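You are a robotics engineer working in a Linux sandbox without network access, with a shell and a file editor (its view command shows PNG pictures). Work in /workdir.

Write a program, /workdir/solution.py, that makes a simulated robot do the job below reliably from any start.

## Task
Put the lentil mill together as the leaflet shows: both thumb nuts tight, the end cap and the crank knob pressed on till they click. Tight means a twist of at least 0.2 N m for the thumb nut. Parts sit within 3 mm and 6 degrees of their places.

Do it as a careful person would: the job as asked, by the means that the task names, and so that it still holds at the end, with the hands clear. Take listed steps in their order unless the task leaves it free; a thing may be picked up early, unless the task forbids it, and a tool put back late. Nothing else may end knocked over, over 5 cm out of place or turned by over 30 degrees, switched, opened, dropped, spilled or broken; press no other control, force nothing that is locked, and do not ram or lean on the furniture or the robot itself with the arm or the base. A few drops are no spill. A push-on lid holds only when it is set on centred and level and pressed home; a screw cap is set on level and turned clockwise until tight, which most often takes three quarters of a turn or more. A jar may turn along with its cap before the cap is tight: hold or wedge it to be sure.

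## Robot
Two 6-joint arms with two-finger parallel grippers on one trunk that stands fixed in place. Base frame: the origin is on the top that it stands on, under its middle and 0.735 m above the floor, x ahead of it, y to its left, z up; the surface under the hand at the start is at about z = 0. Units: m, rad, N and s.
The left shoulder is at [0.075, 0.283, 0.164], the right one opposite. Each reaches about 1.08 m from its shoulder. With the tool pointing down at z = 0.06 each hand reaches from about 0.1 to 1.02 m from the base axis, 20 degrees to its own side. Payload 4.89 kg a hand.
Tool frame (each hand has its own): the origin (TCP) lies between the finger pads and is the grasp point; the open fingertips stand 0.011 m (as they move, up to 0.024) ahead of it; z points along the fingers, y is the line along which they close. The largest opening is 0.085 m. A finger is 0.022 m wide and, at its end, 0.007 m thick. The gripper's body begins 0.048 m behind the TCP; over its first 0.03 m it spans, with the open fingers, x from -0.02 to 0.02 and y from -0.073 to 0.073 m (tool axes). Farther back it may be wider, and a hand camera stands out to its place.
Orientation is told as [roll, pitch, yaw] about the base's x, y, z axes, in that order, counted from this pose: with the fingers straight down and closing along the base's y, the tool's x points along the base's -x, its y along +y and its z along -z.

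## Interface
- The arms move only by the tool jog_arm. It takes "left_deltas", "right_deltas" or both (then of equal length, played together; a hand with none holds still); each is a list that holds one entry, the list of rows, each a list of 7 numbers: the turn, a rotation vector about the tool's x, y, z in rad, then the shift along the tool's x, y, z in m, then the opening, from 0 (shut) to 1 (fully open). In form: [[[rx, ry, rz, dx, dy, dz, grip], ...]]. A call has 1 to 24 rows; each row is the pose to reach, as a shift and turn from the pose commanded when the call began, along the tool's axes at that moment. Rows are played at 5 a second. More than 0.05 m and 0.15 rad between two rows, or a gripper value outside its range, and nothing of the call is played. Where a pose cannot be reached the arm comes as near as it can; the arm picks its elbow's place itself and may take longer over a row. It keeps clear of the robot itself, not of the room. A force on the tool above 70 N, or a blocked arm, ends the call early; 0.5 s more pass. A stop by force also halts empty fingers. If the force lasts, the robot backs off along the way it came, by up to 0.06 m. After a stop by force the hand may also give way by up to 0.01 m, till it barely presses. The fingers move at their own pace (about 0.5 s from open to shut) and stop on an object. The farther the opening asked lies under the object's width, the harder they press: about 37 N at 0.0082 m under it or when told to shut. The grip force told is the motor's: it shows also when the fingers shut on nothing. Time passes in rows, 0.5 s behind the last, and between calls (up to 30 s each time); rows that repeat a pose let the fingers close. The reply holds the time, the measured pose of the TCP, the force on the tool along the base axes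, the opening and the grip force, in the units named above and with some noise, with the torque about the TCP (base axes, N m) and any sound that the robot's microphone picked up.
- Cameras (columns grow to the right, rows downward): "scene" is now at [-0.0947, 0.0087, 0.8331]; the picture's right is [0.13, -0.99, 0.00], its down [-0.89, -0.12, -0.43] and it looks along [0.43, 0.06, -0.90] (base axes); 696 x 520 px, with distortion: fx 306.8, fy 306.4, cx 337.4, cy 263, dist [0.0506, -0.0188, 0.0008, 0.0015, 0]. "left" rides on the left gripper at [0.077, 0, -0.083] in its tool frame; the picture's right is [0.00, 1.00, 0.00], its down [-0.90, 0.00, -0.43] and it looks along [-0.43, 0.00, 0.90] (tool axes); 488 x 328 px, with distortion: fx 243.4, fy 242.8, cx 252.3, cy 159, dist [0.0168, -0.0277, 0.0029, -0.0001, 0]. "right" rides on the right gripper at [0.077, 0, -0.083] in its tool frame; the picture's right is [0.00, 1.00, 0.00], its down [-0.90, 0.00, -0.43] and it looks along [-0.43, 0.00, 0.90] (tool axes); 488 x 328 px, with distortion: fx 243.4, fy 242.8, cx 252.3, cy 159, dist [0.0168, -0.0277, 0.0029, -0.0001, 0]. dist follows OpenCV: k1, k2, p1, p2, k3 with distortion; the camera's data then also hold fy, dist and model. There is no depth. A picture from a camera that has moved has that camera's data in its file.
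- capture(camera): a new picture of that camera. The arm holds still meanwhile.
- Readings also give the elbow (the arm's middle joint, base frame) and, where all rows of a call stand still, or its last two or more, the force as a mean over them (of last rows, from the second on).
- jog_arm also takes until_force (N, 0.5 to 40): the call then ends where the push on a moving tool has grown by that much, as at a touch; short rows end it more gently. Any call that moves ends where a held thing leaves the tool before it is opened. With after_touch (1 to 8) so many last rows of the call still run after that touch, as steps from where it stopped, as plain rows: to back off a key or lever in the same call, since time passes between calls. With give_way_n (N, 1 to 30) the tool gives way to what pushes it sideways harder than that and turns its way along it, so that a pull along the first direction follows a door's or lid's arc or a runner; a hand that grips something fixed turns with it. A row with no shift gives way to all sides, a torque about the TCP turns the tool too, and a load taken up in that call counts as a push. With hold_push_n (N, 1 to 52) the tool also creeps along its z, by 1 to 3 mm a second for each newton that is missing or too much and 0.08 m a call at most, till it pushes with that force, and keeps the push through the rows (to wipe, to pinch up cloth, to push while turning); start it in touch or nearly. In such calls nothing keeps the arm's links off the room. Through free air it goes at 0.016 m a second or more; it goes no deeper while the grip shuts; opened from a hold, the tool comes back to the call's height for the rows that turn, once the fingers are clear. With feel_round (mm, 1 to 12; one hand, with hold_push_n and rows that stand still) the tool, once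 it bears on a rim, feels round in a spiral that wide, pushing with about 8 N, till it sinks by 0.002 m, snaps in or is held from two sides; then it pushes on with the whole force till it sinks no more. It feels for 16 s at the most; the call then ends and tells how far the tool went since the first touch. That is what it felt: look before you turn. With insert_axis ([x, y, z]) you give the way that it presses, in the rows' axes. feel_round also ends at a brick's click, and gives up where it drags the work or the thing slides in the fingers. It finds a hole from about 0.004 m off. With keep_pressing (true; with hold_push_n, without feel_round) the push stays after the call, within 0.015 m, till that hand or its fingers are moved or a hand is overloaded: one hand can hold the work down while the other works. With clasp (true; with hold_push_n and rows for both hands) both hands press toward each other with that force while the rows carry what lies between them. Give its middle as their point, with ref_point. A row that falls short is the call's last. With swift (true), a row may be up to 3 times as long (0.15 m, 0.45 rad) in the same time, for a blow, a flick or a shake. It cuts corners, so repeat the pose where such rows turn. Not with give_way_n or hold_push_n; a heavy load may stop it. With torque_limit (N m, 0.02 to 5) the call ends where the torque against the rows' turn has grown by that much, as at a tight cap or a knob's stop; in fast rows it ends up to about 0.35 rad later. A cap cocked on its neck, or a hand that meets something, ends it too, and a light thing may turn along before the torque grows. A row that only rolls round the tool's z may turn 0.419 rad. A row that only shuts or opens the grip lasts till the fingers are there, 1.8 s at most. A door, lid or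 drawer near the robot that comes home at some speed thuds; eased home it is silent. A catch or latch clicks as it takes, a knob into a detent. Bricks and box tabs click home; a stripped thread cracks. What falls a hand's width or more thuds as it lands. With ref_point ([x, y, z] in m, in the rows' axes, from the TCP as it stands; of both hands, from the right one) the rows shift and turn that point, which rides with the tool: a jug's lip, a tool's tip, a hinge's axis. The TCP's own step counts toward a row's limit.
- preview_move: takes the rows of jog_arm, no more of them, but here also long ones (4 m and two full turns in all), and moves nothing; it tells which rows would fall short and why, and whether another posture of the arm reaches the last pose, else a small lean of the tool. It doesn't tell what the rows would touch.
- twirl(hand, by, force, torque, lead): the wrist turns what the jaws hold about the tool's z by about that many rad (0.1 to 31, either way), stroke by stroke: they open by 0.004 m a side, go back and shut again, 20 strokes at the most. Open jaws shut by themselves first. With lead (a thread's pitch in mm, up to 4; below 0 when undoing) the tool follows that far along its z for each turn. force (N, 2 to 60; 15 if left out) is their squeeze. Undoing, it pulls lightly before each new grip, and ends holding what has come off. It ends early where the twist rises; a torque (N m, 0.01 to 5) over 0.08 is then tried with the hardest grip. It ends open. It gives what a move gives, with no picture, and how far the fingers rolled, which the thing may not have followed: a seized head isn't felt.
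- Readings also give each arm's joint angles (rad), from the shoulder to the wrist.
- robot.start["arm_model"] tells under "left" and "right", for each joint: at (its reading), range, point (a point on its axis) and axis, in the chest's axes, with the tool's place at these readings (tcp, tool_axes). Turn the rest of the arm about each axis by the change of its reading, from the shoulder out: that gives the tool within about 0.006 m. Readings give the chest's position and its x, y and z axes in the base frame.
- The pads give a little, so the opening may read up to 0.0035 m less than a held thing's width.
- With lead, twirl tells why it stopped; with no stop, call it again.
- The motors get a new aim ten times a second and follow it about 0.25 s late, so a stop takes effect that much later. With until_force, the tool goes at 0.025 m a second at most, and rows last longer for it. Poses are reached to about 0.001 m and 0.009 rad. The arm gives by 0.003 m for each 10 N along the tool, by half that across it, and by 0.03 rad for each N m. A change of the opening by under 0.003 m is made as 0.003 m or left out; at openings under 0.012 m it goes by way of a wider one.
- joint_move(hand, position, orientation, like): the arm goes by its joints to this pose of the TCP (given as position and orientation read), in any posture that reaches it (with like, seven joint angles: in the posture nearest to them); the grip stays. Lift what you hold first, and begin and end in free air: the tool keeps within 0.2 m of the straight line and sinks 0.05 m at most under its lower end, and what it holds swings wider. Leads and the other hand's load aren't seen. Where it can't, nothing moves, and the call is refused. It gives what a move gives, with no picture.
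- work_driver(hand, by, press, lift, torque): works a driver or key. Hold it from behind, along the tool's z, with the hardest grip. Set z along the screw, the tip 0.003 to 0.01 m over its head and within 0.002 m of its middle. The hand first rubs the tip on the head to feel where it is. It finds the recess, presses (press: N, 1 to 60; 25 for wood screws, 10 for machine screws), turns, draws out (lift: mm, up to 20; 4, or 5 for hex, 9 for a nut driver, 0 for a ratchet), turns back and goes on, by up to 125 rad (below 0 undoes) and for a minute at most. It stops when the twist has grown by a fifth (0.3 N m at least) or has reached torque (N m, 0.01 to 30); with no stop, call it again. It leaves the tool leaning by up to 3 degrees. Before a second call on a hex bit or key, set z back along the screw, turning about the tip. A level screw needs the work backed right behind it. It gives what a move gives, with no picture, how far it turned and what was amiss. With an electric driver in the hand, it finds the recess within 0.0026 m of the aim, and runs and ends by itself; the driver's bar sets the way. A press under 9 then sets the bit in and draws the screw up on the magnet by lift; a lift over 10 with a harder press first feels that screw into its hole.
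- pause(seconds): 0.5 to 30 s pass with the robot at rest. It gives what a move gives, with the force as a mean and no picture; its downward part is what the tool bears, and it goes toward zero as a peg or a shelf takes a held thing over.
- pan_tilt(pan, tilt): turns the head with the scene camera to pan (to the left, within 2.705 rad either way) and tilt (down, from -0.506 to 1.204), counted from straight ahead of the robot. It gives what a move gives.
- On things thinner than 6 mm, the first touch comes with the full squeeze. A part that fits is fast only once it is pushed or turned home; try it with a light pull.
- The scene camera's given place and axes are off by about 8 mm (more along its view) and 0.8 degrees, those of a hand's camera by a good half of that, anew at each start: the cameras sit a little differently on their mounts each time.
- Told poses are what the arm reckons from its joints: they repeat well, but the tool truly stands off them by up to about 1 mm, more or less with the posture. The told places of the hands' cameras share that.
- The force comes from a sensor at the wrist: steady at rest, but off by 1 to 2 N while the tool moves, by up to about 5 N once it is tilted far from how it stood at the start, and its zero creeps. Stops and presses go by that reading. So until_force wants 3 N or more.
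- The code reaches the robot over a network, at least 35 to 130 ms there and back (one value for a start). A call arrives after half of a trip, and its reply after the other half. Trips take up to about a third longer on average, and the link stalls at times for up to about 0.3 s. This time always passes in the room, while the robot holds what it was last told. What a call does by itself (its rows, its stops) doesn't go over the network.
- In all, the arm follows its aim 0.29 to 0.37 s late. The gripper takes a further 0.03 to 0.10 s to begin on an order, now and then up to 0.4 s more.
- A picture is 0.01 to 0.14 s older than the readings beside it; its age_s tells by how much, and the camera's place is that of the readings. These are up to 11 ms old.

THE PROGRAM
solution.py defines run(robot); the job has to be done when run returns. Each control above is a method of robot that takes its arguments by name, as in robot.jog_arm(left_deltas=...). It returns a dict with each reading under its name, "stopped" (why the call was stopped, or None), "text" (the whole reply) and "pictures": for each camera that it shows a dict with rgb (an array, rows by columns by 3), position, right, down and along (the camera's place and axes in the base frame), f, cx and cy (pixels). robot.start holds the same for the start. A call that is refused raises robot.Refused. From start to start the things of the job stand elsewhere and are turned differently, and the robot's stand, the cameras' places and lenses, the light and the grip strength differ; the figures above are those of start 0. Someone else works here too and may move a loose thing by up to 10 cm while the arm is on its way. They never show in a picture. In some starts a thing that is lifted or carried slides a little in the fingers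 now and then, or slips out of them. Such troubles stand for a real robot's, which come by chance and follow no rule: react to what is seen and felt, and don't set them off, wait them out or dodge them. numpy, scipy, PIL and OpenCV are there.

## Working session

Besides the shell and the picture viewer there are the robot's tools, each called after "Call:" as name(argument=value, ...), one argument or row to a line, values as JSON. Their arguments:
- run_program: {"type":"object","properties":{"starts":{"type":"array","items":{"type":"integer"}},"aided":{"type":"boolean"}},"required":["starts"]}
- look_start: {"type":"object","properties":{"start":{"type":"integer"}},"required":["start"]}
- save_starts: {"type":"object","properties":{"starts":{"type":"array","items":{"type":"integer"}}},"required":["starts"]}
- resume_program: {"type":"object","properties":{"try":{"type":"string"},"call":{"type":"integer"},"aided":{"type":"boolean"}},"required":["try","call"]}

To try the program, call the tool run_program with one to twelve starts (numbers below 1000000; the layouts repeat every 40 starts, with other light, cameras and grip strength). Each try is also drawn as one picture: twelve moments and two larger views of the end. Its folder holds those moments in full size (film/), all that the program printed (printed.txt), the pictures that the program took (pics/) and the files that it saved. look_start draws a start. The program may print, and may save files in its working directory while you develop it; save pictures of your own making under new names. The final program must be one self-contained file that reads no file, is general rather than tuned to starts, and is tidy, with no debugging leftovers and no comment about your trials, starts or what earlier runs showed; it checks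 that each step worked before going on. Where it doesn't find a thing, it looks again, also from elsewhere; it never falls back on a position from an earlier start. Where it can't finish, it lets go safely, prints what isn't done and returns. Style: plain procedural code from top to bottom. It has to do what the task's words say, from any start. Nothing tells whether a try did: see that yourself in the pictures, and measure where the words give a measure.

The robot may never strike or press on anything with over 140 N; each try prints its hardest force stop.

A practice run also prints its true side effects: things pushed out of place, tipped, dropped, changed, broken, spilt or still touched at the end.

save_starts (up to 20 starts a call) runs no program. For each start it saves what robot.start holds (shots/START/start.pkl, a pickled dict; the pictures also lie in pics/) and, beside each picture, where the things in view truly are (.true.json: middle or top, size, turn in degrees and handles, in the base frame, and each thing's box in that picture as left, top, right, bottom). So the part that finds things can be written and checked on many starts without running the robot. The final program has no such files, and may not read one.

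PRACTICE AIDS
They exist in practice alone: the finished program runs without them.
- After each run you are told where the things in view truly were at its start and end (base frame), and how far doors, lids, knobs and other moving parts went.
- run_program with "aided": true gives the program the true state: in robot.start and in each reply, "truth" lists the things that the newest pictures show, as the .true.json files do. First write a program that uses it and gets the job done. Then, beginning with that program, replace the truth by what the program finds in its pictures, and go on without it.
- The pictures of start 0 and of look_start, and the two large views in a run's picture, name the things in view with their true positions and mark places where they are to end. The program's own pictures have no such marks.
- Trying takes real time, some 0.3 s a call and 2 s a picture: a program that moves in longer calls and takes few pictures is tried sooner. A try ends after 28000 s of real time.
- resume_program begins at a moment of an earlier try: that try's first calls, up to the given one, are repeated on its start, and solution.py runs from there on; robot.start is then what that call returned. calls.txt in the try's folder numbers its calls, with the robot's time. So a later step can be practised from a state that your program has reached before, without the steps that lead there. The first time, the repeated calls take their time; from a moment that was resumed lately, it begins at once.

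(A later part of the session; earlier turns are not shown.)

```bash
cd /workdir && cat dev/45_look.py dev/46_find.py dev/47_survey.py
```

```text
# ---------------------------------------------------------------------------------------------
# Looking with the hand cameras
# ---------------------------------------------------------------------------------------------

def view_poses(point, azimuths, tilt, distance):
    """Tool poses whose camera looks at a point, leaning back from straight down by tilt."""
    return (shift(*point) @ turn("z", azimuths) @ turn("y", -tilt) @ DOWN @ shift(z=-distance)
            @ turn("z", math.pi / 2) @ inverse(CAMERA))


def look_at(hand, point, distances, tilts, cost_of=None, skip=(), opening=FULL_OPENING):
    """A picture of a point from a free place that is quick to get to and costs little, or None."""
    if hand in now.blind:
        return None
    poses = np.concatenate([view_poses(point, np.radians(np.arange(0, 360, 15)), tilt, distance)
                            for distance in distances for tilt in tilts])
    eyes, skip = (poses @ CAMERA)[:, :3, 3], [*skip, *things_at([point], -0.002)]
    joints, fits = joints_for(hand, poses)
    cost = 0.3 * np.abs(joints - joint_angles(hand)).max(axis=1) + 3 * np.linalg.norm(eyes - point, axis=1)
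    cost += whim(len(cost)) + (cost_of(unit(eyes - point), joints) if cost_of else 0)
    usable = (pose for pose in poses[np.argsort(np.where(fits, cost, np.inf))[:fits.sum()]]
              if not behind_things(np.array([point]), (pose @ CAMERA)[:3, 3], skip)[0]
              and is_free(hand, pose) and hand_gap(pose[None], opening)[0] > 0.012)
    for pose in itertools.islice(usable, 5):
        if (path := way_to(hand, pose)) is not None:
            try:
                follow(hand, path)
            except Failed:
                continue
            if now.opening[hand] != opening:
                set_grip(hand, opening)
            return take_view(hand)
    return None


def look(point, *options, **named):
    """A picture of a point, taken by whichever hand can."""
    for hand in hands_for(point):
        if view := look_at(hand, point, *options, **named):
            return view
    raise Failed("neither camera can get a view")


def overview(hand, point):
    """A picture of the table round a point, from as nearly straight above as can be, or None."""
    return look_at(hand, point, [0.32, 0.35, 0.42], [0, 0.3, 0.6], lambda ways, joints: abs(joints[:, 5]) - 40 * ways[:, 2],
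                   skip=list(now.things), opening=0.0)


def apart_from(views, point):
    """A cost for viewing directions that is high near those of the given views."""
    taken = [unit(view.told[:3, 3] - point) for view in views]
    return lambda directions, _: sum(8 * np.maximum(0, directions @ other - 0.8) for other in taken)


def calibrate(views):
    """Finds how the cameras sit on their mounts, together with the pose of the body."""
    shape, pose, mounts = MODELS["body"], now.things["body"], dict(now.mount)

    def mounted(values):
        return {camera: mount @ nudge(values[6 * k + 6:]) for k, (camera, mount) in enumerate(mounts.items())}

    def sightings(values):
        body, mount = moved(shape, pose, values[:6]), mounted(values)
        return [(view, "body", inverse(view.told @ mount[view.camera]) @ body) for view in views]

    errors = {camera: np.array([0.008, 0.008, 0.008, 0.004, 0.004, 0.008]) * (1 if camera in HANDS else 1.6)
              for camera in mounts}
    spread = np.concatenate([[1e-4, 1e-4, 0.03, 0.02, 0.02, 3e-4], *errors.values()])
    values, share = fit_edges(sightings, spread, (40, 20, 10, 6, 4, 3, 2, 1.5))
    now.things["body"], now.mount = moved(shape, pose, values[:6]), mounted(values)
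    return share


def body_views(hand):
    """Pictures of the body with the wrist turned well apart."""
    top = apply(now.things["body"], [0, 0, 0.06])
    views = [look_at(hand, top, [distance, distance + 0.025, distance + 0.05], [tilt - 0.15, tilt],
                     lambda _, joints: 2 * np.abs(joints[:, 5] - spin), skip=["body", *now.seated])
             for spin, tilt, distance in ((-1.6, 0.3, 0.22), (0, 0.75, 0.25), (1.6, 0.3, 0.22))]
    return [view for view in views if view]


def settled(name, pose, views):
    """The pose of a loose part in the views, set down level if it rests on the table or a board."""
    pose, share = refine(name, pose, views, [0.1, 0.1, 0.1, 0.003, 0.003, 0.003])
    shape = model_of(name)
    rests = np.concatenate([alike(name, rest) for rest in shape.rests])
    rest = rests[(rests[:, 2, :3] @ pose[2, :3]).argmax()]
    fall = Rotation.align_vectors([[0, 0, 1]], [pose[:3, :3] @ rest[2, :3]])[0].as_rotvec()
    level = moved(shape, pose, [*fall, 0, 0, 0])
    if np.linalg.norm(fall) < 0.0035 / shape.radius:
        low = apply(level, shape.corners)[:, 2].min()
        floors = [shift(z=floor + 0.0003 - low) @ level for floor in sorted((0, BOARD_TOP), key=lambda z: abs(z - low))]
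        level = min(floors, key=lambda trial: round(abs(hovering(name, trial)), 3))
        level, level_share = refine(name, level, views, [0.002, 0.002, 0.1, 0.002, 0.002, 0.0003], (4, 3, 2, 1.5))
        if level_share > share - (0.12 if abs(rest[2, 2]) > 0.999 else 0.04):
            return level, level_share
    return pose, share


# ---------------------------------------------------------------------------------------------
# Finding loose parts
# ---------------------------------------------------------------------------------------------

# How readily a part lies other than upright, where that is more than for the rest.
TOPPLES = {"knob": 1.0, "spindle": 1.0, "sleeve": 0.9, "nut": 0.9, "cap": 0.9}


def shown_share(name, pose, view):
    """How much of a part's outline nothing hides in a view."""
    shape, local = model_of(name), inverse(camera_pose(view)) @ pose
    part, whole = (drawn(view, shape, local, numbers)[2].sum()
                   for numbers in (outline(view, name, local), facing(shape, inverse(local)[:3, 3])))
    return part / (whole + 1e-9)


def colour_share(name, pose, views):
    """How much of what shows of a part at this pose has its colour."""
    points, colours = apply(pose, model_of(name).inside), []
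    kind = "ring" if name == "spindle" and abs(pose[2, 2]) > 0.4 else kind_of(name)
    for view in views:
        camera = camera_pose(view)
        seen = points[shows(view, points) & ~behind_things(points, camera[:3, 3], [name])]
        column, row = to_pixels(view, apply(inverse(camera), seen)).round().astype(int).T
        colours += list(colour_map(view, kind)[row, column])
    return np.mean(colours) if colours else 0.0


def likeness(name, pose, views):
    """How well a loose part at this pose agrees with the views and with how it can lie, from 0 to 1."""
    points, standing = apply(pose, model_of(name).inside), name == "spindle" and abs(pose[2, 2]) > 0.4
    likely = math.exp(-(max(0, abs(hovering(name, pose)) - 0.002) / 0.008) ** 2)
    likely *= min(1, sum(shown_share(name, pose, view) for view in views) / 0.7) ** 2
    if set(things_at(points, 0.003)) - {name, "holder", *boards()}:
        likely *= 0.4
    if alike(name, pose)[:, 2, 2].max() < 0.7:
        likely *= TOPPLES.get(kind_of(name), 0.7)
    if standing and "holder" in now.things:
        likely *= 1 if lean(pose) < 0.2 and np.linalg.norm((pose - now.things["holder"])[:2, 3]) < 0.01 else 0.5
    if any(is_same(kind_of(name), pose, other, 0.01) for missed, other in now.missed if missed == name):
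        likely *= 0.6
    return likely * merit(refine(name, pose, views, [1e-4] * 6, (1.5,))[1], colour_share(name, pose, views))


def fit_from(name, pose, views, reaches=(6, 4, 3, 2, 2, 1.5)):
    """Refines a guess at the pose of a loose part and gives it with its likeness."""
    views = [view for view in views if shows(view, apply(pose, model_of(name).inside)).any()]
    pose, _ = refine(name, pose, views, [0.15, 0.15, 0.15, 0.005, 0.005, 0.003], reaches)
    return pose, likeness(name, pose, views)


def polished(name, pose, score, views):
    """Tries whether a part suits the views better when it is tilted, turned, raised or upended."""
    shape = model_of(name)
    for _ in range(3):
        trials = [moved(shape, pose, [0.25 * math.cos(way), 0.25 * math.sin(way), 0, 0, 0, 0]) for way in range(6)]
        trials += [pose @ shift(z=2 * shape.middle[2]) @ turn("x", math.pi)] * (not shape.reversible)
        trials += list(pose @ turn("z", np.radians([15, 30, 45]))) * (shape.symmetry == 6)
        trials += [moved(shape, pose, [0, 0, math.pi, 0, 0, 0])] * (shape.symmetry == 1)
        if name == "spindle" and lean(pose) > 0.5:
            trials += [pose @ shift(z=along) for along in (-0.014, -0.007, 0.007, 0.014)]
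            trials += [shift(*np.cross(pose[:3, 2], [0, 0, aside])) @ pose for aside in (-0.006, 0.006)]
        eye = camera_pose(views[-1])[:3, 3] - apply(pose, shape.middle)
        trials += [shift(*eye * (floor - apply(pose, shape.corners)[:, 2].min()) / eye[2]) @ pose for floor in (0, BOARD_TOP)]
        better = max((fit_from(name, trial, views, (4, 3, 2, 1.5)) for trial in trials), key=lambda fit: fit[1])
        gain = better[1] - score
        if gain > 0:
            pose, score = better
        if gain < 0.02:
            break
    return pose, score


def best_fit(name, views, wanted, tipped=False, guesses=(), floor=0.0):
    """The pose at which a part suits the views best, and its likeness there."""
    kind = kind_of(name)
    bearers = {name, *boards(), *["holder"] * (name == "spindle"), *["body", "hopper", "ring"] * (floor > 0)}
    found = [search(kind, view, covered(view, set(now.things) - bearers), wanted, tipped, floor) for view in views]
    guesses = [*guesses, now.things["holder"]] if name == "spindle" and "holder" in now.things else list(guesses)
    for group in zip(*found):
        entries = sorted(itertools.chain(*group), key=lambda entry: -entry[0])
        guesses += [pose for k, (_, pose) in enumerate(entries)
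                    if not any(is_same(kind, pose, other, 0.004, 0.3) for _, other in entries[:k])][:10]
    fits = [fit_from(name, pose, views) for pose in guesses]
    return polished(name, *max(fits, key=lambda fit: fit[1]), views) if fits else (None, 0.0)


def middle_of(name):
    return apply(now.things[name], model_of(name).middle)


def on_table(point):
    return 0.0 < point[0] < BACK_WALL and abs(point[1] - now.table_middle) < TABLE_WIDTH / 2


def close_up(name, earlier=()):
    """A picture of a part from near by, and from another side than the earlier ones."""
    point, distances = middle_of(name), model_of(name).radius + np.array([0.14, 0.17, 0.21, 0.26])
    cost_of = apart_from(earlier, point)
    return look(point, distances, [0.3, 0.55, 0.8], lambda ways, joints: cost_of(ways, joints) + abs(ways[:, 2] - 0.8),
                skip=[name])


def whereabouts(name):
    """Gives the poses where a part may be: its last one, then what pictures of the table and the mill show."""
    axis = now.things["body"][:2, 3]
    places = [(x, now.table_middle + y, 0) for x in (0.14, 0.31, 0.48) for y in np.arange(-0.5, 0.51, 0.2)]
    places += [(*axis, floor) for floor in (0.07, 0.097, 0.138)[:1 + ("ring" in now.seated) + ("hopper" in now.seated)]]
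    last = middle_of(name if name in now.things else "body")
    if name in now.things and hovering(name, now.things[name]) < 0.01:
        yield now.things[name]
    for place in [(*last[:2], 0), *sorted(places, key=lambda place: np.linalg.norm(place - last))]:
        now.things.pop(name, None)
        if view := next(filter(None, (overview(hand, place) for hand in hands_for(place))), None):
            wanted = (lambda point: np.linalg.norm(point[:2] - axis) < 0.1) if place[2] else on_table
            pose, score = best_fit(name, [view], wanted, tipped=True, floor=place[2])
            log("seek", name, place[2], score, pose[:3, 3] if score else None)
            if score > 0.3:
                yield pose


def inspect(name):
    """Finds a loose part afresh in two close pictures, and gives them."""
    for guess in whereabouts(name):
        now.things[name], views = guess, []
        for _ in range(4):
            point = middle_of(name)
            views = [*views[-1:], close_up(name, views[-1:])]
            pose, score = best_fit(name, views, lambda spot: np.linalg.norm(spot - point) < 0.05, True, [now.things[name]])
            scores = [likeness(name, pose, [view]) for view in views]
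            log("inspect", name, score, *scores, step_between(now.things[name], pose) * 1000)
            if score < 0.25:
                break
            now.things[name] = pose
            if len(views) == 2 and score > 0.35 and min(scores) > 0.25:
                now.things[name] = settled(name, pose, views)[0]
                return views
    raise Failed(f"the {name} is not to be found")


def move_mill(pose):
    """Notes a new pose of the body, and with it those of the parts on it."""
    for name in now.seated:
        now.things[name] = pose @ inverse(now.things["body"]) @ now.things[name]
    now.things["body"] = pose


# ---------------------------------------------------------------------------------------------
# The first look round
# ---------------------------------------------------------------------------------------------

def floor_grid(xs, ys):
    return np.stack(np.meshgrid(xs, ys, [0.0]), axis=-1).reshape(-1, 3)


def table_middle(view, about):
    """How far to the left the table's middle lies: where most of what shows has the table's tint."""
    near = floor_grid(np.arange(-0.04, 0.15, 0.01), np.arange(-0.3, 0.3, 0.01))
    wood = np.median(tints(view, near[shows(view, near)]), axis=0)
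    xs, ys = np.arange(-0.06, 0.74, 0.01), np.arange(-1.1, 1.1, 0.005)
    points = floor_grid(xs, ys)
    votes = np.where(np.abs(tints(view, points) - wood) @ [1, 1] < 0.17, 1, -0.3) * shows(view, points)
    fit = ndimage.uniform_filter1d(votes.reshape(len(ys), -1).mean(axis=1), round(TABLE_WIDTH / 0.005), mode="constant")
    return ys[np.where(np.abs(ys - about) < 0.12, fit, -1).argmax()]


def spot_body():
    """Finds the body roughly with the scene camera, and gives the picture that shows it."""
    for pan in (None, 0.0, 0.4, -0.4):
        if pan is not None:
            record(now.robot.pan_tilt(pan=pan, tilt=1.1))
        scene, fits = take_view("scene"), [(None, 0.0)]
        for _, pose in search("body", scene, covered(scene, []), lambda point: 0.1 < point[0] < 0.55, count=10)[0]:
            pose = shift(z=-pose[2, 3]) @ pose
            fits.append(refine("body", pose, [scene], [1e-4, 1e-4, 0.1, 0.015, 0.015, 0.002], (8, 6, 4, 3, 2)))
        pose, share = max(fits, key=lambda fit: fit[1])
        log("body", share)
        if share > 0.35:
            move_mill(pose)
            return scene
    raise Failed("the body of the mill is not to be seen")


def table_tint(views):
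    """The tint of the bare table in one camera's views: the commonest one among the warm ones."""
    points = floor_grid(np.arange(0, 0.72, 0.01), now.table_middle + np.arange(-0.66, 0.66, 0.01))
    found = np.vstack([tints(view, points[shows(view, points)]) for view in views])
    warmth = found @ [1, -1]
    return np.median(found[warmth > np.percentile(warmth, 55)], axis=0)


def find_footprints(views):
    """Finds the leaflet and the two boards: rectangles where the pictures do not show the bare table."""
    pitch = 0.004
    xs, ys = np.arange(0, 0.76, pitch), now.table_middle + np.arange(-0.68, 0.68, pitch)
    points = floor_grid(xs, ys)
    strange = np.full((len(views), len(points)), np.inf)
    for row, view in zip(strange, views):
        seen = shows(view, points)
        row[seen] = np.abs(tints(view, points[seen]) - now.tint[view.camera]).sum(axis=1)
    strange = np.sort(strange, axis=0)[np.isfinite(strange).sum(axis=0) // 2 % len(views), np.arange(len(points))]
    strange = (np.minimum(strange / 0.25 - 1, 1) * np.isfinite(strange)).reshape(len(ys), -1)
    x, y, _ = (points - [0, now.table_middle, 0]).T.reshape(3, len(ys), -1)
    around = floor_grid(*[np.arange(-65, 66) * pitch] * 2)
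    for name, place, turns in (("leaflet", (x > 0.55) & (np.abs(y) < 0.25), range(-110, -69, 2)),
                               ("board 1", y > 0.15, range(0, 180, 2)), ("board 2", y < -0.15, range(0, 180, 2))):
        shape, fits = model_of(name), []
        for angle in np.radians(turns):
            outside = (np.abs(apply(turn("z", -angle), around)) - shape.bounds[0][1])[:, :2].max(axis=1)
            kernel = np.where(outside < -0.016, 0.2, -np.sign(outside) * (outside < 0.016)).reshape(131, 131)
            scores = np.where(place, cv2.filter2D(strange, -1, kernel, borderType=cv2.BORDER_CONSTANT), -np.inf)
            fits.append((scores.max(), shift(*points[scores.argmax()]) @ turn("z", angle) @ shift(*-shape.middle[:2])))
        pose = max(fits, key=lambda fit: fit[0])[1]
        fits = [refine(name, shift(y=y) @ pose, views, [1e-4, 1e-4, 0.05, 0.01, 0.01, 3e-4], (8, 6, 4, 3, 2))
                for y in (np.arange(-3, 4) * 0.012 if name == "leaflet" else [0])]
        now.things[name], share = max(fits, key=lambda fit: fit[1])
        log(name, share)


def find_parts(sides, views):
    """Finds the parts, the big ones first, so that they cannot be taken for small ones.

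    Each is sought in the views of that side of the table where it is laid out, and then in all.
    """
    for name in ("hopper", "drawer", "crank", "spindle", "ring", "cone", "knob", "nut 1", "nut 2", "cap", "sleeve"):
        holders = [now.things["board 1"] @ shift(x, 0, BOARD_TOP) for x in (-0.08, 0.08)] * (name == "spindle")
        for seeing in filter(None, [sides["left" if name in ("drawer", "spindle", "cone", "ring") else "right"], views]):
            pose, score = best_fit(name, seeing, on_table, guesses=holders)
            if score > 0.35:
                now.things[name] = pose
                break
        log(name, score)
        if name == "spindle" and name in now.things:
            now.things["holder"] = shift(*pose[:2, 3], BOARD_TOP)


def survey():
    """Finds the room, the body, how the cameras sit, and the parts."""
    now.things, now.mount = {}, {camera: np.eye(4) for camera in (*HANDS, "scene")}
    now.table_middle = table_middle(spot_body(), now.things["body"][1, 3])
    clear_hands()
    record(now.robot.pan_tilt(pan=math.atan2(now.table_middle, 0.5), tilt=1.1))
    views, sides = [take_view("scene")], {}
    for side, sign in (("right", -1), ("left", 1)):
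        hand = other_hand(side) if side in now.blind else side
        now.tag = 'survey'  # DEV
        sides[side] = [view for x, y in ((0.44, 0.38), (0.25, 0.38), (0.25, 0.13), (0.44, 0.13))
                       if (view := overview(hand, (x, now.table_middle + sign * y, 0)))]
        now.tag = 'body'  # DEV
        views += sides[side] + body_views(side)
        park(hand)
    if calibrate([view for view in views if shows(view, middle_of("body"))[0]]) < 0.45:
        raise Failed("the pictures of the body do not agree")
    now.table_middle = table_middle(views[0], now.things["body"][1, 3])
    for camera in {view.camera for view in views}:
        now.tint[camera] = table_tint([view for view in views if view.camera == camera])
    find_footprints(views)
    find_parts(sides, views[1:])
    now.surveyed = True
    for name in SEATS:
        if name not in now.things:
            inspect(name)
```

```bash
cd /workdir && cat dev/50_grasp.py dev/60_handle.py
```

```text
# ---------------------------------------------------------------------------------------------
# Choosing grasps
# ---------------------------------------------------------------------------------------------

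APPROACH = 0.045
LIFTS = [shift(z=0.012), shift(z=0.04)]


def jaw_opening(width):
    return min(FULL_OPENING, width + 0.014)


@functools.cache
def grasps_of(kind):
    """All ways to hold a kind of part: the tool's poses in its frame, the widths, and costs.

    The cost grows as the pads cover less of the part's sides.
    """
    grasps = []
    for number, spot in enumerate(MODELS[kind].grips):
        u, v = np.meshgrid(*(np.linspace(-half, half, 15) for half in spot.half))
        touches = np.c_[u.ravel(), np.zeros(u.size), v.ravel()]
        tip = fingertip(spot.width)
        spheres = [hand_spheres(spot.width), hand_spheres(jaw_opening(spot.width))]
        for tilt, depth, aside in itertools.product(spot.tilts, (-2, -0.5, 1, 2.5, 4, 6, 9, 13), (-7, -3.5, 0, 3.5, 7)):
            local = turn("y", math.radians(tilt)) @ DOWN @ shift(x=aside * MM, z=depth * MM - tip)
            on_pad = apply(inverse(local), touches)
            on_pad = on_pad[(np.abs(on_pad[:, 0]) < 0.0095) & (on_pad[:, 2] < tip - 0.0005) & (on_pad[:, 2] > tip - 0.03)]
            reach = 3.5 * np.linalg.norm(on_pad.std(axis=0)) if len(on_pad) > 1 else 0
            if reach < 0.004:
                continue
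            tools = spot.frames @ local
            free = np.min([thing_gap(placed(tools @ shift(x=x, z=-back), spheres[back > 0]), kind, np.eye(4))
                           for x, back in ((-0.002, 0), (0.002, 0), (0, 0.001), (0, 0.015))], axis=0) > -0.0008
            cost = 0.012 / min(reach, 0.016) + abs(on_pad[:, 0].mean()) / 0.015 + number
            grasps += [(tool, spot.width, cost) for tool in tools[free]]
    return tuple(map(np.array, zip(*grasps)))


def clearance_cost(hand, name, poses, width, moves):
    """What it costs to close or open the hand at these poses; infinite where it does not fit.

    The empty hand comes and goes along its own axis; with the part it makes the moves.
    """
    cost, keep, least = np.full(len(poses), np.inf), np.arange(len(poses)), np.full(len(poses), 0.004)
    stations = [(np.eye(4), back, jaw_opening(width)) for back in (0, 0.015, APPROACH)]
    for move, back, opening in [(np.eye(4), 0, width), *stations, *[(move, 0, width) for move in moves]]:
        if len(keep):
            trial = move @ poses[keep] @ shift(z=-back)
            least = np.minimum(least, hand_gap(trial, opening, [name]))
            good = least > 0.0012
            if back == APPROACH or opening == width:
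                spare = arm_gap(hand, trial[good], [name])
                least[good] = np.minimum(least[good], 0.0006 + spare / 4)
                good[good] = spare > 0.003
            keep, least = keep[good], least[good]
    cost[keep] = 0.001 / least - 0.25
    return cost


def posture_cost(hand, poses, width):
    """Low for a tool that points down with the wrist in mid range; infinite if it is in the table."""
    cost, spheres = np.full(len(poses), np.inf), hand_spheres(width)
    keep = np.flatnonzero(poses[:, 2, 2] < 0.1)
    for outer in (spheres[spheres[:, 3] == 0], spheres[spheres[:, 3] > 0.005]):
        keep = keep[(poses[keep, 2, :3] @ outer[:, :3].T + poses[keep, 2, 3:] - outer[:, 3]).min(axis=1) > 0.0012]
    joints, fits = joints_for(hand, poses[keep])
    cost[keep] = 0.5 * (1 + poses[keep, 2, 2]) + 0.08 * joints[:, 5] ** 2 + 0.3 * (joints[:, 4] - math.pi / 2) ** 2
    cost[keep[~fits]] = np.inf
    return cost


def best_stance(hand, name, poses, tools, widths, moves):
    """For each grasp, the least that it costs at any of these poses of the part, and that pose."""
    least, which = np.full(len(tools), np.inf), np.zeros(len(tools), int)
    for width in np.unique(widths):
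        alike_wide = np.flatnonzero(widths == width)
        for some in np.array_split(alike_wide, math.ceil(len(alike_wide) / 250)):
            rough = np.array([posture_cost(hand, pose @ tools[some], width) for pose in poses])
            for row, cost in zip(np.argsort(rough, axis=0), np.sort(rough, axis=0)):
                hopeful = cost < least[some] - 0.1
                if not hopeful.any():
                    break
                numbers, row = some[hopeful], row[hopeful]
                cost = cost[hopeful] + clearance_cost(hand, name, poses[row] @ tools[numbers], width, moves)
                better = cost < least[numbers]
                least[numbers[better]], which[numbers[better]] = cost[better], row[better]
    return least, poses[which]


def holds_on(hand, name, pose):
    """Those grasps by which a hand can take a part up from a pose, the best ones first."""
    tools, widths, costs = grasps_of(kind_of(name))
    cost, stances = best_stance(hand, name, alike(name, pose), tools, widths, LIFTS)
    cost += costs + 2 * whim(len(cost))
    order = np.argsort(cost)[:np.isfinite(cost).sum()]
    return inverse(pose) @ stances[order] @ tools[order], widths[order], cost[order]


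def choose_grasp(hand, name, holds, goals, moves):
    """The best of the holds that takes a part to one of the goals, with that goal; or None.

    The moves are changes of pose, in the base frame, that the part must be free to make from its goal.
    """
    best = None
    for first in range(0, len(holds[0]) if len(goals) else 0, 100):
        tools, widths, costs = (column[first:first + 100] for column in holds)
        if best and best.cost < costs[0] + 0.2:
            break
        cost, stances = best_stance(hand, name, goals, tools, widths, moves)
        k = (cost + costs).argmin()
        if cost[k] + costs[k] < (best.cost if best else np.inf):
            best = SimpleNamespace(hand=hand, tool=tools[k], width=widths[k], cost=cost[k] + costs[k], goal=stances[k])
    return best


# ---------------------------------------------------------------------------------------------
# Picking up, setting aside and fetching
# ---------------------------------------------------------------------------------------------

def is_empty(hand):
    """Whether the fingers, told to shut, have nothing between them."""
    return now.reading[hand + "_gripper_width"] < 0.003


def back_off(hand, width):
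    """Opens the fingers from a thing of this width and draws them back."""
    now.load[hand] = None
    set_grip(hand, jaw_opening(width))
    go_straight(hand, tool_pose(hand) @ shift(z=-APPROACH), 0.5)


def close_in(hand, name, goal, width):
    """Moves the open fingers round a part of this width and shuts them on it."""
    go_straight(hand, goal @ shift(z=-0.03))
    if not feel_to(hand, goal, 6, 0.004):
        set_grip(hand, 0.0)
        log("grip", now.reading[hand + "_gripper_width"], now.reading[hand + "_gripper_force"])
        if abs(now.reading[hand + "_gripper_width"] + 0.0012 - width) < 0.0035:
            return
        if is_empty(hand):
            now.missed.append((name, now.things[name]))
    log("no hold", step_between(goal, tool_pose(hand)) * 1000, force_on(hand))
    back_off(hand, width)
    raise Failed(f"the fingers did not get their hold on the {name}")


def pick(name, grasp, views):
    """Takes a part up, after a last look at it from just above."""
    hand = grasp.hand
    travel(hand, now.things[name] @ grasp.tool @ shift(z=-APPROACH))
    set_grip(hand, jaw_opening(grasp.width))
    view = take_view(hand)
    pose, _ = settled(name, now.things[name], [*views, view])
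    share = refine(name, pose, [view], [0.02, 0.02, 0.02, 0.0005, 0.0005, 0.0005], (2, 1.5))[1]
    log("pregrasp", name, hand, share, step_between(now.things[name], pose) * 1000, "tool", (pose @ grasp.tool)[:3, 2], grasp.width, grasp.cost)
    if share < 0.2 and shows(view, apply(pose, model_of(name).inside)).mean() > 0.6:
        raise Failed(f"the {name} is no longer where it was")
    if lean(pose) > 1:
        pose = pose @ turn("z", -step_between(now.things[name], pose)[2])
    now.things[name] = pose
    close_in(hand, name, pose @ grasp.tool, grasp.width)
    now.load[hand] = SimpleNamespace(name=name, in_hand=inverse(grasp.tool), width=grasp.width, way_out=None)
    rises = [shift(z=height) @ tool_pose(hand) for height in np.arange(LIFTS[-1][2, 3], 0.17, 0.02)]
    go_straight(hand, rises[np.argmax(gaps_at(hand, np.array(rises)).min(axis=1) > -0.002)], 0.4)


def carrying(hand, pose):
    """The pose of the tool at which the part in it has this one."""
    return pose @ inverse(now.load[hand].in_hand)


def in_front_of_slot(points, margin):
    x, y, _ = apply(inverse(now.things["body"]), points).T
    return (np.abs(x) < 0.05 + margin) & (-0.19 - margin < y) & (y < 0)


def free_spots(name):
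    """A few level places with much room round them, well apart, as poses."""
    reach = model_of(name).radius + 0.015
    points = floor_grid(np.arange(0.2, 0.47, 0.02), now.table_middle + np.arange(-0.42, 0.43, 0.02))
    cost = np.where(in_front_of_slot(points, reach), np.inf, np.linalg.norm(points - middle_of(name), axis=1))
    spheres = np.c_[points + [0, 0, 0.03], np.full(len(points), 0.08)][:, None]
    room = np.full(len(points), 0.13)
    for other, pose in now.things.items():
        if other in boards():
            outside = off_edge(other, points)
            points[outside < 0, 2] = BOARD_TOP
            cost[np.abs(outside) < reach] = np.inf
        elif other != name:
            room = np.minimum(room, thing_gap(spheres, other, pose) + 0.08)
    cost += np.where(room > reach, 12 * (0.13 - room), np.inf) + np.abs(points[:, 0] - 0.34) + whim(len(points))
    spots = []
    while len(spots) < 6 and np.isfinite(cost.min()):
        spots.append(shift(*points[cost.argmin()]))
        cost[np.linalg.norm(points - spots[-1][:3, 3], axis=1) < 0.1] = np.inf
    return spots


def places_for(name):
    """Gives sets of poses in which a part can be left for later, those nearest to upright first."""
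    shape, spots = model_of(name), free_spots(name)
    rests = sorted(shape.rests, key=lean)
    if name == "spindle":
        rests = rests[1:]
        if "holder" in now.things:
            yield now.things["holder"] @ turn("z", np.radians(np.arange(0, 360, 15)))
    for rest, spot in itertools.product(rests, spots):
        variants = alike(name, rest)[::1 if lean(rest) > 0.1 else shape.symmetry]
        yield np.concatenate([spot @ turn("z", angle) @ variants for angle in np.radians(np.arange(0, 360, 30))])


def set_down(hand, pose):
    """Brings the part in a hand to a pose on the table and lets go of it."""
    tool = carrying(hand, pose)
    travel(hand, LIFTS[-1] @ tool)
    if not feel_to(hand, shift(z=0.008) @ tool, 3.5, 0.003):
        feel_to(hand, shift(z=-0.004) @ tool, 3, 0.0012)
    jog(hand, [shift(z=0.0006) @ now.aim[hand]])
    back_off(hand, now.load[hand].width)


def set_aside(name, views, is_handy=lambda pose: True):
    """Moves a part to a free place where it lies handy, as nearly upright as can be; tells whether it could."""
    for hand in hands_for(middle_of(name)):
        holds = holds_on(hand, name, now.things[name])
        for goals in places_for(name):
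            while grasp := choose_grasp(hand, name, holds, goals, LIFTS):
                if is_handy(grasp.goal):
                    log("aside", name, hand, grasp.goal[:3, 3], lean(now.things[name]), lean(grasp.goal))
                    pick(name, grasp, views)
                    set_down(hand, grasp.goal)
                    return True
                goals = goals[goals[:, :3, 2] @ grasp.goal[:3, 2] < 0.6]
    return False


def put_back(hand):
    """Gets rid of the part in a hand: on a free place if it can, else straight below."""
    load = now.load[hand]
    if load.way_out is not None:
        feel_to(hand, load.way_out, 20, 0.004)
        load.way_out = None
    hold = inverse(load.in_hand)[None], np.array([load.width]), np.zeros(1)
    for goals in places_for(load.name):
        grasp = choose_grasp(hand, load.name, hold, goals, LIFTS)
        if grasp and way_to(hand, LIFTS[-1] @ carrying(hand, grasp.goal)) is not None:
            return set_down(hand, grasp.goal)
    feel_to(hand, shift(z=-middle_of(load.name)[2]) @ now.aim[hand], 4, 0.003)
    back_off(hand, load.width)


def push_with_fingers(name, strokes):
    """Pushes a part with the shut fingers, along the first of the strokes (start, end) that a hand can make.

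    Gives the shift that the tool made from the start, or None if no stroke is possible.
    """
    for hand in hands_for(middle_of(name)):
        for start, end in strokes:
            poses = np.array([start @ shift(z=-APPROACH), *straight(start, end), end @ shift(z=-APPROACH)])
            if (hand_gap(poses[:2], 0.0).min() > 0.002 and hand_gap(poses, 0.0, [name]).min() > 0.002
                    and arm_gap(hand, poses).min() > 0.003):
                set_grip(hand, 0.0)
                travel(hand, poses[0])
                if not feel_to(hand, start, 6, 0.004):
                    feel_to(hand, end, 8, 0.003)
                made = (tool_pose(hand) - start)[:3, 3]
                go_straight(hand, shift(*0.004 * unit((start - end)[:3, 3])) @ tool_pose(hand))
                go_straight(hand, now.aim[hand] @ shift(z=-APPROACH))
                return made
    return None


def shove(name):
    """Pushes a part that cannot be gripped where it lies towards more room; tells whether it could."""
    middle, corners = middle_of(name), apply(now.things[name], model_of(name).corners)
    aim = [*free_spots(name), now.things["body"]][0][:3, 3] - middle
    swerves, strokes = np.radians(np.arange(-160, 181, 20)), []
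    for swerve in swerves[np.argsort(np.abs(swerves) + 8 * whim(len(swerves)))]:
        frame = shift(*middle[:2]) @ turn("z", math.atan2(aim[1], aim[0]) + swerve)
        swept = np.vstack([corners + length * frame[:3, 0] + [0, 0, 0.003] for length in (0.015, 0.03, 0.045)])
        if set(things_at(swept, 0.0)) <= {name}:
            rear = apply(inverse(frame), corners)[:, 0].min()
            for floor, slant, side in itertools.product((0, BOARD_TOP), (0, 0.35, -0.35, 0.7, -0.7), (-1, 1)):
                pusher = (shift(z=floor + 0.0025 + 0.011 * abs(math.sin(slant))) @ turn("z", side * math.pi / 2)
                          @ turn("y", slant) @ DOWN @ shift(z=-fingertip(0)))
                if floor + 0.005 < corners[:, 2].max():
                    strokes.append([frame @ shift(x=rear + length) @ pusher for length in (-0.016, 0.035)])
    made = push_with_fingers(name, strokes)
    if made is not None:
        log("shoved", name, made * 1000)
        now.things[name] = shift(*0.8 * made[:2]) @ now.things[name]
    return made is not None


def loose_parts():
    return [name for name in SEATS if name in now.things and name not in now.seated]


def fetch(name, seat, moves):
    """Picks a part up in such a way that it can go to a seat, moving it or its neighbours first if need be.

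    Seat and moves are told in the body's frame. Gives the hand, and the seat as the part will lie in it.
    """
    def grasp_from(pose, hand):
        body = now.things["body"]
        return choose_grasp(hand, name, holds_on(hand, name, pose), alike(name, body @ seat), body @ moves @ inverse(body))

    def is_handy(pose):
        return any(grasp_from(pose, hand) for hand in HANDS)

    def turns_over(pose):
        return abs(lean(pose) - lean(now.things[name])) > 0.5

    for other in loose_parts():
        if other != name and hovering(other, now.things[other]) > 0.01:
            inspect(other)
    for _ in range(5):
        views = inspect(name)
        for hand in hands_for(middle_of(name)):
            if grasp := grasp_from(now.things[name], hand):
                pick(name, grasp, views)
                return hand, inverse(now.things["body"]) @ grasp.goal
        clear_hands()
        gaps = {other: np.linalg.norm(middle_of(other) - middle_of(name)) - model_of(other).radius
                for other in loose_parts() if other != name}
        neighbours = [other for other in sorted(gaps, key=gaps.get) if gaps[other] < 0.07]
        if not (set_aside(name, views, is_handy) or set_aside(name, views, turns_over)
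                or any(set_aside(other, inspect(other)) for other in neighbours) or shove(name)):
            break
    raise Failed(f"there is no way to take hold of the {name}")
```

```bash
cd /workdir && cat dev/70_steps.py
```

```text
# ---------------------------------------------------------------------------------------------
# Fitting parts to the mill
# ---------------------------------------------------------------------------------------------

# How far above its seat a part is clear of the mill, and how far above it the fingers let go.
CLEAR = {"spindle": 0.05, "cone": 0.116, "ring": 0.124, "hopper": 0.098, "nut": 0.03, "sleeve": 0.055,
         "crank": 0.045, "knob": 0.035, "cap": 0.032}
LET_GO = {"cone": 0.005, "nut": 0.0065}
HUB = SEATS["crank"] @ shift(z=0.006)


def dipped(angle):
    """The move, in the body's frame, of the crank as its far end dips."""
    return HUB @ turn("y", angle) @ inverse(HUB)


def seat_of(name):
    """Where a part ends up in the body's frame; the crank hangs a little on the spindle."""
    return dipped(0.07) @ SEATS[name] if name in ("crank", "knob") else SEATS[name]


def mill_seen(view):
    """The pose of the mill in a view; as it was if too little shows. Notes when it is not there."""
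    body = now.things["body"]
    if len(outline(view, "body", inverse(camera_pose(view)) @ body)) < 50:
        return body
    fits = [refine("body", body, [view], [0.002, 0.002, 0.01, 0.003, 0.003, 0.001], reaches)
            for reaches in ((5, 3, 2, 1.5), (16, 6, 4, 3, 2, 1.5))]
    pose, share = fits[1] if fits[1][1] > fits[0][1] + 0.03 else fits[0]
    log("mill", share, step_between(body, pose) * 1000)
    if share < 0.25:
        now.mill_lost = True
        raise Failed("the mill is no longer where it was")
    return pose


def study_mill(view):
    move_mill(mill_seen(view))


def find_mill():
    clear_hands()
    spot_body()
    views = body_views(next(hands_for(middle_of("body"))))
    pose, share = refine("body", now.things["body"], views, [1e-4, 1e-4, 0.03, 0.01, 0.01, 0.002], (20, 10, 6, 4, 3, 2, 1.5))
    if share < 0.35:
        raise Failed("the mill is not to be found")
    move_mill(pose)
    now.mill_lost = False


def load_seen(hand, views, tilting):
    """The pose at which the part in a hand shows best, and its share there.

    It may have slid between the pads, most readily downward, and if tilting is set also turned.
    """
    load, tool = now.load[hand], tool_pose(hand)
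    pads = tool @ shift(z=fingertip(load.width) - 0.006) @ turn("y", math.atan2(-tool[2, 0], -tool[2, 2]))
    local = inverse(pads) @ now.things[load.name]
    spread = [0.01, 0.1, 0.02, 0.002, 0.001, 0.003] if tilting else [0.01, 0.01, 0.01, 0.0004, 0.001, 0.003]
    far = max(0.009, np.ptp(model_of(load.name).corners[:, 2]) / 5)
    fits = []
    for angle, drop in itertools.product((0, -0.12, 0.12, -0.3, 0.3) if tilting else [0], np.arange(0, far, 0.004)):
        pose, share = refine(load.name, pads @ nudge([0, angle, 0, 0, 0, drop]) @ local, views, spread,
                             (6, 4, 3, 2, 1.5), pads)
        slide = step_between(pads, pose @ inverse(local))
        fits.append((pose, share - 0.3 * abs(slide[1]) - 0.07 * np.linalg.norm(slide[3:]) / far))
    pose, share = max(fits, key=lambda fit: fit[1])
    log("load", load.name, len(views), tilting, share, step_between(pads, pose @ inverse(local)) * 1000)
    return pose, share


def note_hold(hand, pose):
    load = now.load[hand]
    load.in_hand, now.things[load.name] = inverse(tool_pose(hand)) @ pose, pose


def watch(hand):
    """Finds how the part lies in a hand with the help of the other hand's camera, and gives the views."""
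    load, other = now.load[hand], other_hand(hand)
    views, closing = [take_view(hand)], tool_pose(hand)[:3, 1]
    aside = 0.75 if model_of(load.name).radius > 0.03 else 0.3
    own = apart_from(views, middle_of(load.name))
    study_mill(views[0])
    if view := look_at(other, middle_of(load.name), [0.18, 0.22, 0.26, 0.3, 0.36], [0.9, 1.15, 1.4],
                       lambda ways, joints: 3 * np.abs(np.abs(ways @ closing) - aside) + own(ways, joints)):
        view.told = now.things["body"] @ inverse(mill_seen(view)) @ view.told
        views.append(view)
        park(other)
    level, tilted = (load_seen(hand, views, tilting) for tilting in (False, True))
    pose, share = tilted if tilted[1] > level[1] + 0.03 else level
    if share < 0.2:
        raise Failed(f"the {load.name} is not to be seen in the fingers")
    note_hold(hand, pose)
    return views


def hover(hand, pose):
    """Carries a part to a pose in the body's frame, and makes sure of the mill and of the hold there."""
    travel(hand, carrying(hand, now.things["body"] @ pose))
    view = take_view(hand)
    study_mill(view)
    level, tilted = (load_seen(hand, [view], tilting) for tilting in (False, True))
    if level[1] < 0.28 or tilted[1] > level[1] + 0.1:
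        return watch(hand)
    note_hold(hand, level[0])
    return [view]


def crank_seen(views):
    """The pose of the crank in the body's frame as the views show it, and its share there."""
    body = now.things["body"]
    fits = [refine("crank", body @ turn("z", angle) @ seat_of("crank"), views,
                   [0.015, 0.015, 0.1, 0.0007, 0.0007, 0.0007], pivot=body @ HUB) for angle in np.arange(-5, 6) * 0.11]
    shown = np.array([sum(shown_share("crank", pose, view) for view in views) for pose, _ in fits])
    swings = np.array([heading(inverse(now.things["crank"]) @ pose) for pose, _ in fits])
    shares = np.array([share for _, share in fits]) * np.sqrt(shown / max(0.4, shown.max())) - 0.25 * np.abs(swings)
    pose, share = fits[shares.argmax()][0], shares.max()
    log("crank", share, step_between(body @ seat_of("crank"), pose) * 1000)
    return inverse(body) @ pose, share


def offset_for(name, views):
    """How far the place for the knob or the cap is off, in the body's frame, as the crank stands in the views."""
    if name in ("knob", "cap"):
        crank, share = crank_seen(views)
        if share > 0.25:
            note_seated("crank", crank)
        crank = inverse(now.things["body"]) @ now.things["crank"]
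        if name == "knob":
            return crank @ inverse(seat_of("crank"))
        return shift(*apply(crank, [0, 0, 0.006])[:2])
    return np.eye(4)


def slide_in(hand, seat, way_out, views):
    """Moves a part to a seat from a shift away, both in the body's frame, and feels about where it sticks.

    Gives the seat as it turned out to lie.
    """
    load, axis = now.load[hand], unit(way_out[:3, 3])
    slack = 0.003 if kind_of(load.name) == "nut" else 0.004
    sides = np.linalg.svd(axis[None])[2][1:]
    feints = [shift(*radius * np.array([math.cos(way), math.sin(way)]) @ sides)
              for radius, phase in ((0.0009, 0), (0.0018, 30), (0.0028, 0))
              for way in np.radians([0, 180, 60, 240, 120, 300]) + math.radians(phase)]
    if load.name in ("cone", "crank"):
        twists = turn("z", np.radians([8, -8, 16, -16, 25, -25, 4, -4, 30]))
        feints = [*twists[:2], *feints[:6], *twists[2:], *feints[6:12]]

    def tool_at(feint, height):
        return carrying(hand, now.things["body"] @ shift(*axis * height) @ feint @ goal)

    def short_by():
        return (inverse(now.things["body"]) @ now.things[load.name] - goal)[:3, 3] @ axis

    def push(feint, height):
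        log("off", step_between(now.aim[hand], tool_pose(hand)) * 1000)
        feel_to(hand, tool_at(feint, height), 5, 0.002)
        log("push", load.name, short_by() * 1000, force_on(hand))
        return short_by() < max(slack, height + 0.005)

    goal = offset_for(load.name, views) @ seat
    if hand_gap(tool_at(np.eye(4), 0)[None], load.width, [load.name])[0] < -0.002:
        raise Failed(f"the {load.name} has slid too far in the fingers")
    if arm_gap(hand, np.array([tool_at(np.eye(4), 0), tool_at(way_out, 0)])).min() < -0.008:
        raise Failed(f"the arm has no room to fit the {load.name}")
    go_straight(hand, tool_at(np.eye(4), way_out[:3, 3] @ axis), 0.5)
    load.way_out = now.aim[hand]
    if push(np.eye(4), -0.004):
        return goal
    jog(hand, [tool_at(np.eye(4), short_by() + 0.003)])
    goal = offset_for(load.name, watch(hand)) @ seat
    stuck = max(0.0, short_by() - 0.003)
    for feint in [np.eye(4), *feints]:
        go_straight(hand, tool_at(feint, stuck + 0.003), 0.5)
        if push(feint, max(-0.004, stuck - 0.009)) and (stuck < 0.005 or push(shift(*feint[:3, 3]), -0.004)):
            return shift(*feint[:3, 3]) @ goal
        if short_by() < stuck - 0.004:
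            stuck = short_by()
        jog(hand, [tool_at(feint, stuck + 0.003)])
    raise Failed(f"the {load.name} does not go in")


def note_seated(name, seat):
    now.things[name] = now.things["body"] @ seat
    if name not in now.seated:
        now.seated.append(name)


def is_at(name, seat, hand=None):
    """Whether pictures show a part at a seat, which is then noted: first that of the hand as it stands, then more."""
    known, views = now.things.get(name), []
    now.things[name] = now.things["body"] @ seat
    try:
        for number in range(3):
            views.append(take_view(hand) if hand and not number else close_up(name, views))
            study_mill(views[-1])
            swing = turn("z", heading(crank_seen(views[-1:])[0])) if name == "crank" else offset_for(name, views[-1:])
            place = now.things["body"] @ swing @ seat
            pose, share = refine(name, place, views[-1:], [0.02, 0.02, 0.04, 0.001, 0.001, 0.002])
            miss = step_between(place, pose)
            log("at", name, share, miss * 1000)
            if share > 0.32 + 50 * np.linalg.norm(miss[3:]) and np.abs(miss[3:]).max() < 0.003 and math.hypot(*miss[:2]) < 0.1:
                note_seated(name, swing @ seat)
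                known = now.things[name]
                return True
            if share < 0.15 and not hand:
                break
        if name in now.seated:
            now.seated.remove(name)
        return False
    finally:
        now.things.pop(name)
        if known is not None:
            now.things[name] = known


def leave_on(hand, seat):
    """Lets go of a part on the mill and checks that it sits there."""
    name = now.load[hand].name
    back_off(hand, now.load[hand].width)
    if not is_at(name, seat, hand):
        raise Failed(f"the {name} does not sit in its place")


def start_drawer():
    """Sets the drawer half way into its slot."""
    half_in = shift(y=-0.045) @ SEATS["drawer"]
    if now.attempt and is_at("drawer", shift(y=0.003) @ half_in):
        return
    for name in loose_parts():
        if name != "drawer" and in_front_of_slot(middle_of(name)[None], model_of(name).radius)[0]:
            set_aside(name, inspect(name))
    moves = np.array([shift(y=-0.016), shift(y=-0.052), shift(0, -0.06, 0.02)])
    hand, goal = fetch("drawer", shift(z=0.002) @ half_in, moves)
    views = hover(hand, moves[-1] @ goal)
    go_straight(hand, carrying(hand, now.things["body"] @ shift(z=0.002) @ moves[1] @ goal), 0.5)
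    feel_to(hand, shift(z=-0.008) @ now.aim[hand], 3, 0.0008)
    goal[2, 3] = (inverse(now.things["body"]) @ now.things["drawer"])[2, 3] + 0.0008
    log("plate", goal[2, 3] * 1000, force_on(hand))
    slide_in(hand, goal, moves[1], views)
    leave_on(hand, shift(y=0.003) @ half_in)


def push_drawer():
    """Pushes the drawer home by its knob with the side of the shut fingers."""
    body = now.things["body"]
    knob = apply(inverse(body) @ now.things["drawer"], [0, -0.0256, 0.024])
    start, home = knob[1] - 0.019, -0.05 - 0.0256 - 0.011
    pushers = [shift(z=knob[2]) @ turn("y", slant) @ turn("z", way) @ DOWN @ shift(z=0.009 - fingertip(0))
               for slant in np.radians([0, 20, -20, 40, -40]) for way in (math.pi / 2, -math.pi / 2)]
    made = push_with_fingers("drawer", [[body @ shift(y=y) @ pusher for y in (start, home + 0.004)] for pusher in pushers])
    if made is None:
        raise Failed("neither hand can get at the drawer")
    left_out = home - start - made @ body[:3, 1]
    log("drawer left out", left_out * 1000)
    note_seated("drawer", shift(y=-left_out * (left_out > 0.0045)) @ SEATS["drawer"])
    if left_out > 0.0045:
        raise Failed("the drawer is not shut")


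def put_on(name):
    """Sets a part on the mill from above."""
    kind = kind_of(name)
    seat = shift(z=LET_GO["nut"]) @ seat_of(name) if kind == "nut" else seat_of(name)
    if now.attempt and is_at(name, seat):
        return
    above = LET_GO.get(kind, 0.0)
    moves = np.array([shift(z=share * (CLEAR[kind] - above)) for share in (0.3, 1)])
    hand, goal = fetch(name, shift(z=above) @ SEATS[name], moves)
    views = hover(hand, moves[-1] @ goal)
    slide_in(hand, shift(z=0.003 * (name == "cone")) @ goal, moves[-1], views)
    jog(hand, [shift(z=0.0005) @ now.aim[hand]])
    leave_on(hand, seat)


def roll(hand, angle, sink=0.0, **options):
    """Turns the tool about its own axis while it sinks; tells whether a limit ended that."""
    count = math.ceil(abs(angle) / 0.4)
    return play(hand, np.arange(1, count + 1)[:, None] / count * [0, 0, angle, 0, 0, sink], **options)


def spin_of(hand):
    """How far the wrist is rolled about the tool's axis."""
    return joint_angles(hand)[5] * (1 if hand == "right" else -1)


def tighten(name):
    """Runs a nut down its stud with long strokes of the wrist, then twists it tight."""
    width, turns = MODELS["nut"].grips[0].width, turn("z", np.radians(np.arange(0, 360, 10)))
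    grip_pose = SEATS[name] @ shift(z=0.0175 + fingertip(width)) @ DOWN
    for hand in hands_for(middle_of(name)):
        poses = now.things["body"] @ grip_pose @ turns
        spins = joints_for(hand, poses)[0][:, 5]
        if arm_gap(hand, poses[np.abs(spins) < 2.8]).min() > 0:
            break
    else:
        raise Failed(f"neither hand can turn the {name}")
    grip_pose = grip_pose @ turns[np.abs(spins - np.clip(joint_angles(hand)[5], -2.0, 2.0)).argmin()]
    travel(hand, now.things["body"] @ grip_pose @ shift(z=-APPROACH))
    set_grip(hand, jaw_opening(width))
    study_mill(take_view(hand))
    close_in(hand, name, now.things["body"] @ grip_pose, width)
    try:
        turned, feed = 0.0, 0.001
        while turned < 32 and not now.attempt:
            angle = min(33 - turned, 2.7 - spin_of(hand))
            turned += angle
            stiff = roll(hand, angle, feed + angle / (2 * math.pi) * MM, torque_limit=0.15)
            set_grip(hand, width + 0.009)
            roll(hand, (-2.7 if turned < 32 and not stiff else 0.0) - spin_of(hand), -feed)
            set_grip(hand, width - 0.007)
            feed = 0.0
            if stiff:
                break
        log("turned", turned)
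        tight = any("torque" in (record(now.robot.twirl(hand=hand, by=20, force=15, torque=0.3, lead=1.0))["stopped"] or "")
                    for _ in range(3))
    finally:
        now.aim[hand] = tool_pose(hand)
        back_off(hand, width)
    if not tight or not is_at(name, SEATS[name], hand):
        raise Failed(f"the {name} is not tight")


def press_on(name):
    """Presses the knob or the cap on till it clicks. Under the knob the crank dips, and the hand goes along."""
    if name in now.seated:
        return
    moves = np.array([shift(z=0.3 * CLEAR[name]), *[dipped(0.27)] * (name == "knob"), shift(z=CLEAR[name])])
    hand, goal = fetch(name, seat_of(name), moves)
    views = hover(hand, moves[-1] @ goal)
    now.heard = ""
    goal = slide_in(hand, goal @ shift(z=0.002), shift(*goal[:3, 2] * (CLEAR[name] - 0.002)), views)
    body, rest = now.things["body"], now.aim[hand]
    pose, path, unloaded = inverse(body) @ now.things[name], [rest], force_on(hand)
    while "snap" not in now.heard and len(path) < 26:
        push = (force_on(hand) - unloaded)[2]
        if push > 30 or (push < 2 and len(path) > 7):
            break
        dips = name == "knob" and len(path) < 14
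        pose = dipped(0.02) @ pose @ shift(z=-0.0005) if dips else pose @ shift(z=-0.0012)
        path.append(carrying(hand, body @ pose))
        jog(hand, straight(path[-2], path[-1], 0.001)[1:])
        log("press", name, force_on(hand) - unloaded, step_between(body @ goal, now.things[name]) * 1000, now.heard)
    jog(hand, [*path[::-2], rest])
    if "snap" not in now.heard:
        raise Failed(f"the {name} did not click")
    note_seated(name, goal @ shift(z=-0.002))
    back_off(hand, now.load[hand].width)


def point_crank():
    """Turns the crank by its knob till it points along the body, as on the leaflet."""
    for _ in range(3):
        views = [close_up("crank")]
        views.append(close_up("crank", views))
        study_mill(views[-1])
        crank, share = crank_seen(views)
        if share < 0.25:
            raise Failed("the crank is not to be seen")
        note_seated("crank", crank)
        note_seated("knob", crank @ inverse(SEATS["crank"]) @ SEATS["knob"])
        if abs(heading(crank)) < 0.025:
            return
        body = now.things["body"]
        swing = body @ turn("z", -heading(crank)) @ inverse(body)
        for hand in hands_for(middle_of("knob")):
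            holds = holds_on(hand, "knob", now.things["knob"])
            if grasp := choose_grasp(hand, "knob", holds, (swing @ now.things["knob"])[None], []):
                travel(hand, now.things["knob"] @ grasp.tool @ shift(z=-APPROACH))
                set_grip(hand, jaw_opening(grasp.width))
                close_in(hand, "knob", now.things["knob"] @ grasp.tool, grasp.width)
                feel_to(hand, swing @ now.aim[hand], 10)
                back_off(hand, grasp.width)
                now.things["crank"] = swing @ now.things["crank"]
                break
    raise Failed("the crank does not stay along the body")


# ---------------------------------------------------------------------------------------------
# The job
# ---------------------------------------------------------------------------------------------

def empty_hands():
    for hand in HANDS:
        now.aim[hand] = tool_pose(hand)
        if load := now.load[hand]:
            set_grip(hand, 0.0)
            if is_empty(hand):
                back_off(hand, load.width)
            else:
                put_back(hand)


def persist(step, *arguments):
    """Tries a step till it works, a few times at most; tells whether it did."""
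    now.bumps = 0
    for now.attempt in range(6):
        try:
            empty_hands()
            if now.mill_lost:
                find_mill()
            step(*arguments)
            return True
        except (Failed, now.robot.Refused) as trouble:
            print(f"{step.__name__} {' '.join(arguments)}: {trouble}")
    return False


STEPS = [(survey,), (start_drawer,), (push_drawer,), (put_on, "spindle"), (put_on, "cone"), (put_on, "ring"),
         (put_on, "hopper"), (put_on, "nut 1"), (tighten, "nut 1"), (put_on, "nut 2"), (tighten, "nut 2"),
         (put_on, "sleeve"), (put_on, "crank"), (press_on, "knob"), (press_on, "cap"), (point_crank,)]


def begin(robot):
    vars(now).update(
        robot=robot, reading=dict(robot.start), heard="", chance=np.random.default_rng(0), attempt=0, bumps=0,
        opening=dict.fromkeys(HANDS, FULL_OPENING), load=dict.fromkeys(HANDS), parked=set(), things={}, seated=[],
        missed=[], tint=dict.fromkeys((*HANDS, "scene"), (0, 0)), table_middle=0.0, surveyed=False, mill_lost=False)
    now.aim = {hand: tool_pose(hand) for hand in HANDS}
    glare = {hand: (robot.start["pictures"][hand]["rgb"].min(axis=2) > 245).mean() for hand in HANDS}
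    now.blind = [hand for hand in HANDS if glare[hand] > max(0.25, glare[other_hand(hand)])]


def run(robot):
    begin(robot)
    for number, step in enumerate(STEPS):
        if not persist(*step):
            print("Not done:", ", ".join(" ".join([left.__name__, *names]) for left, *names in STEPS[number:]))
            break
    now.mill_lost = False
    persist(clear_hands)
```

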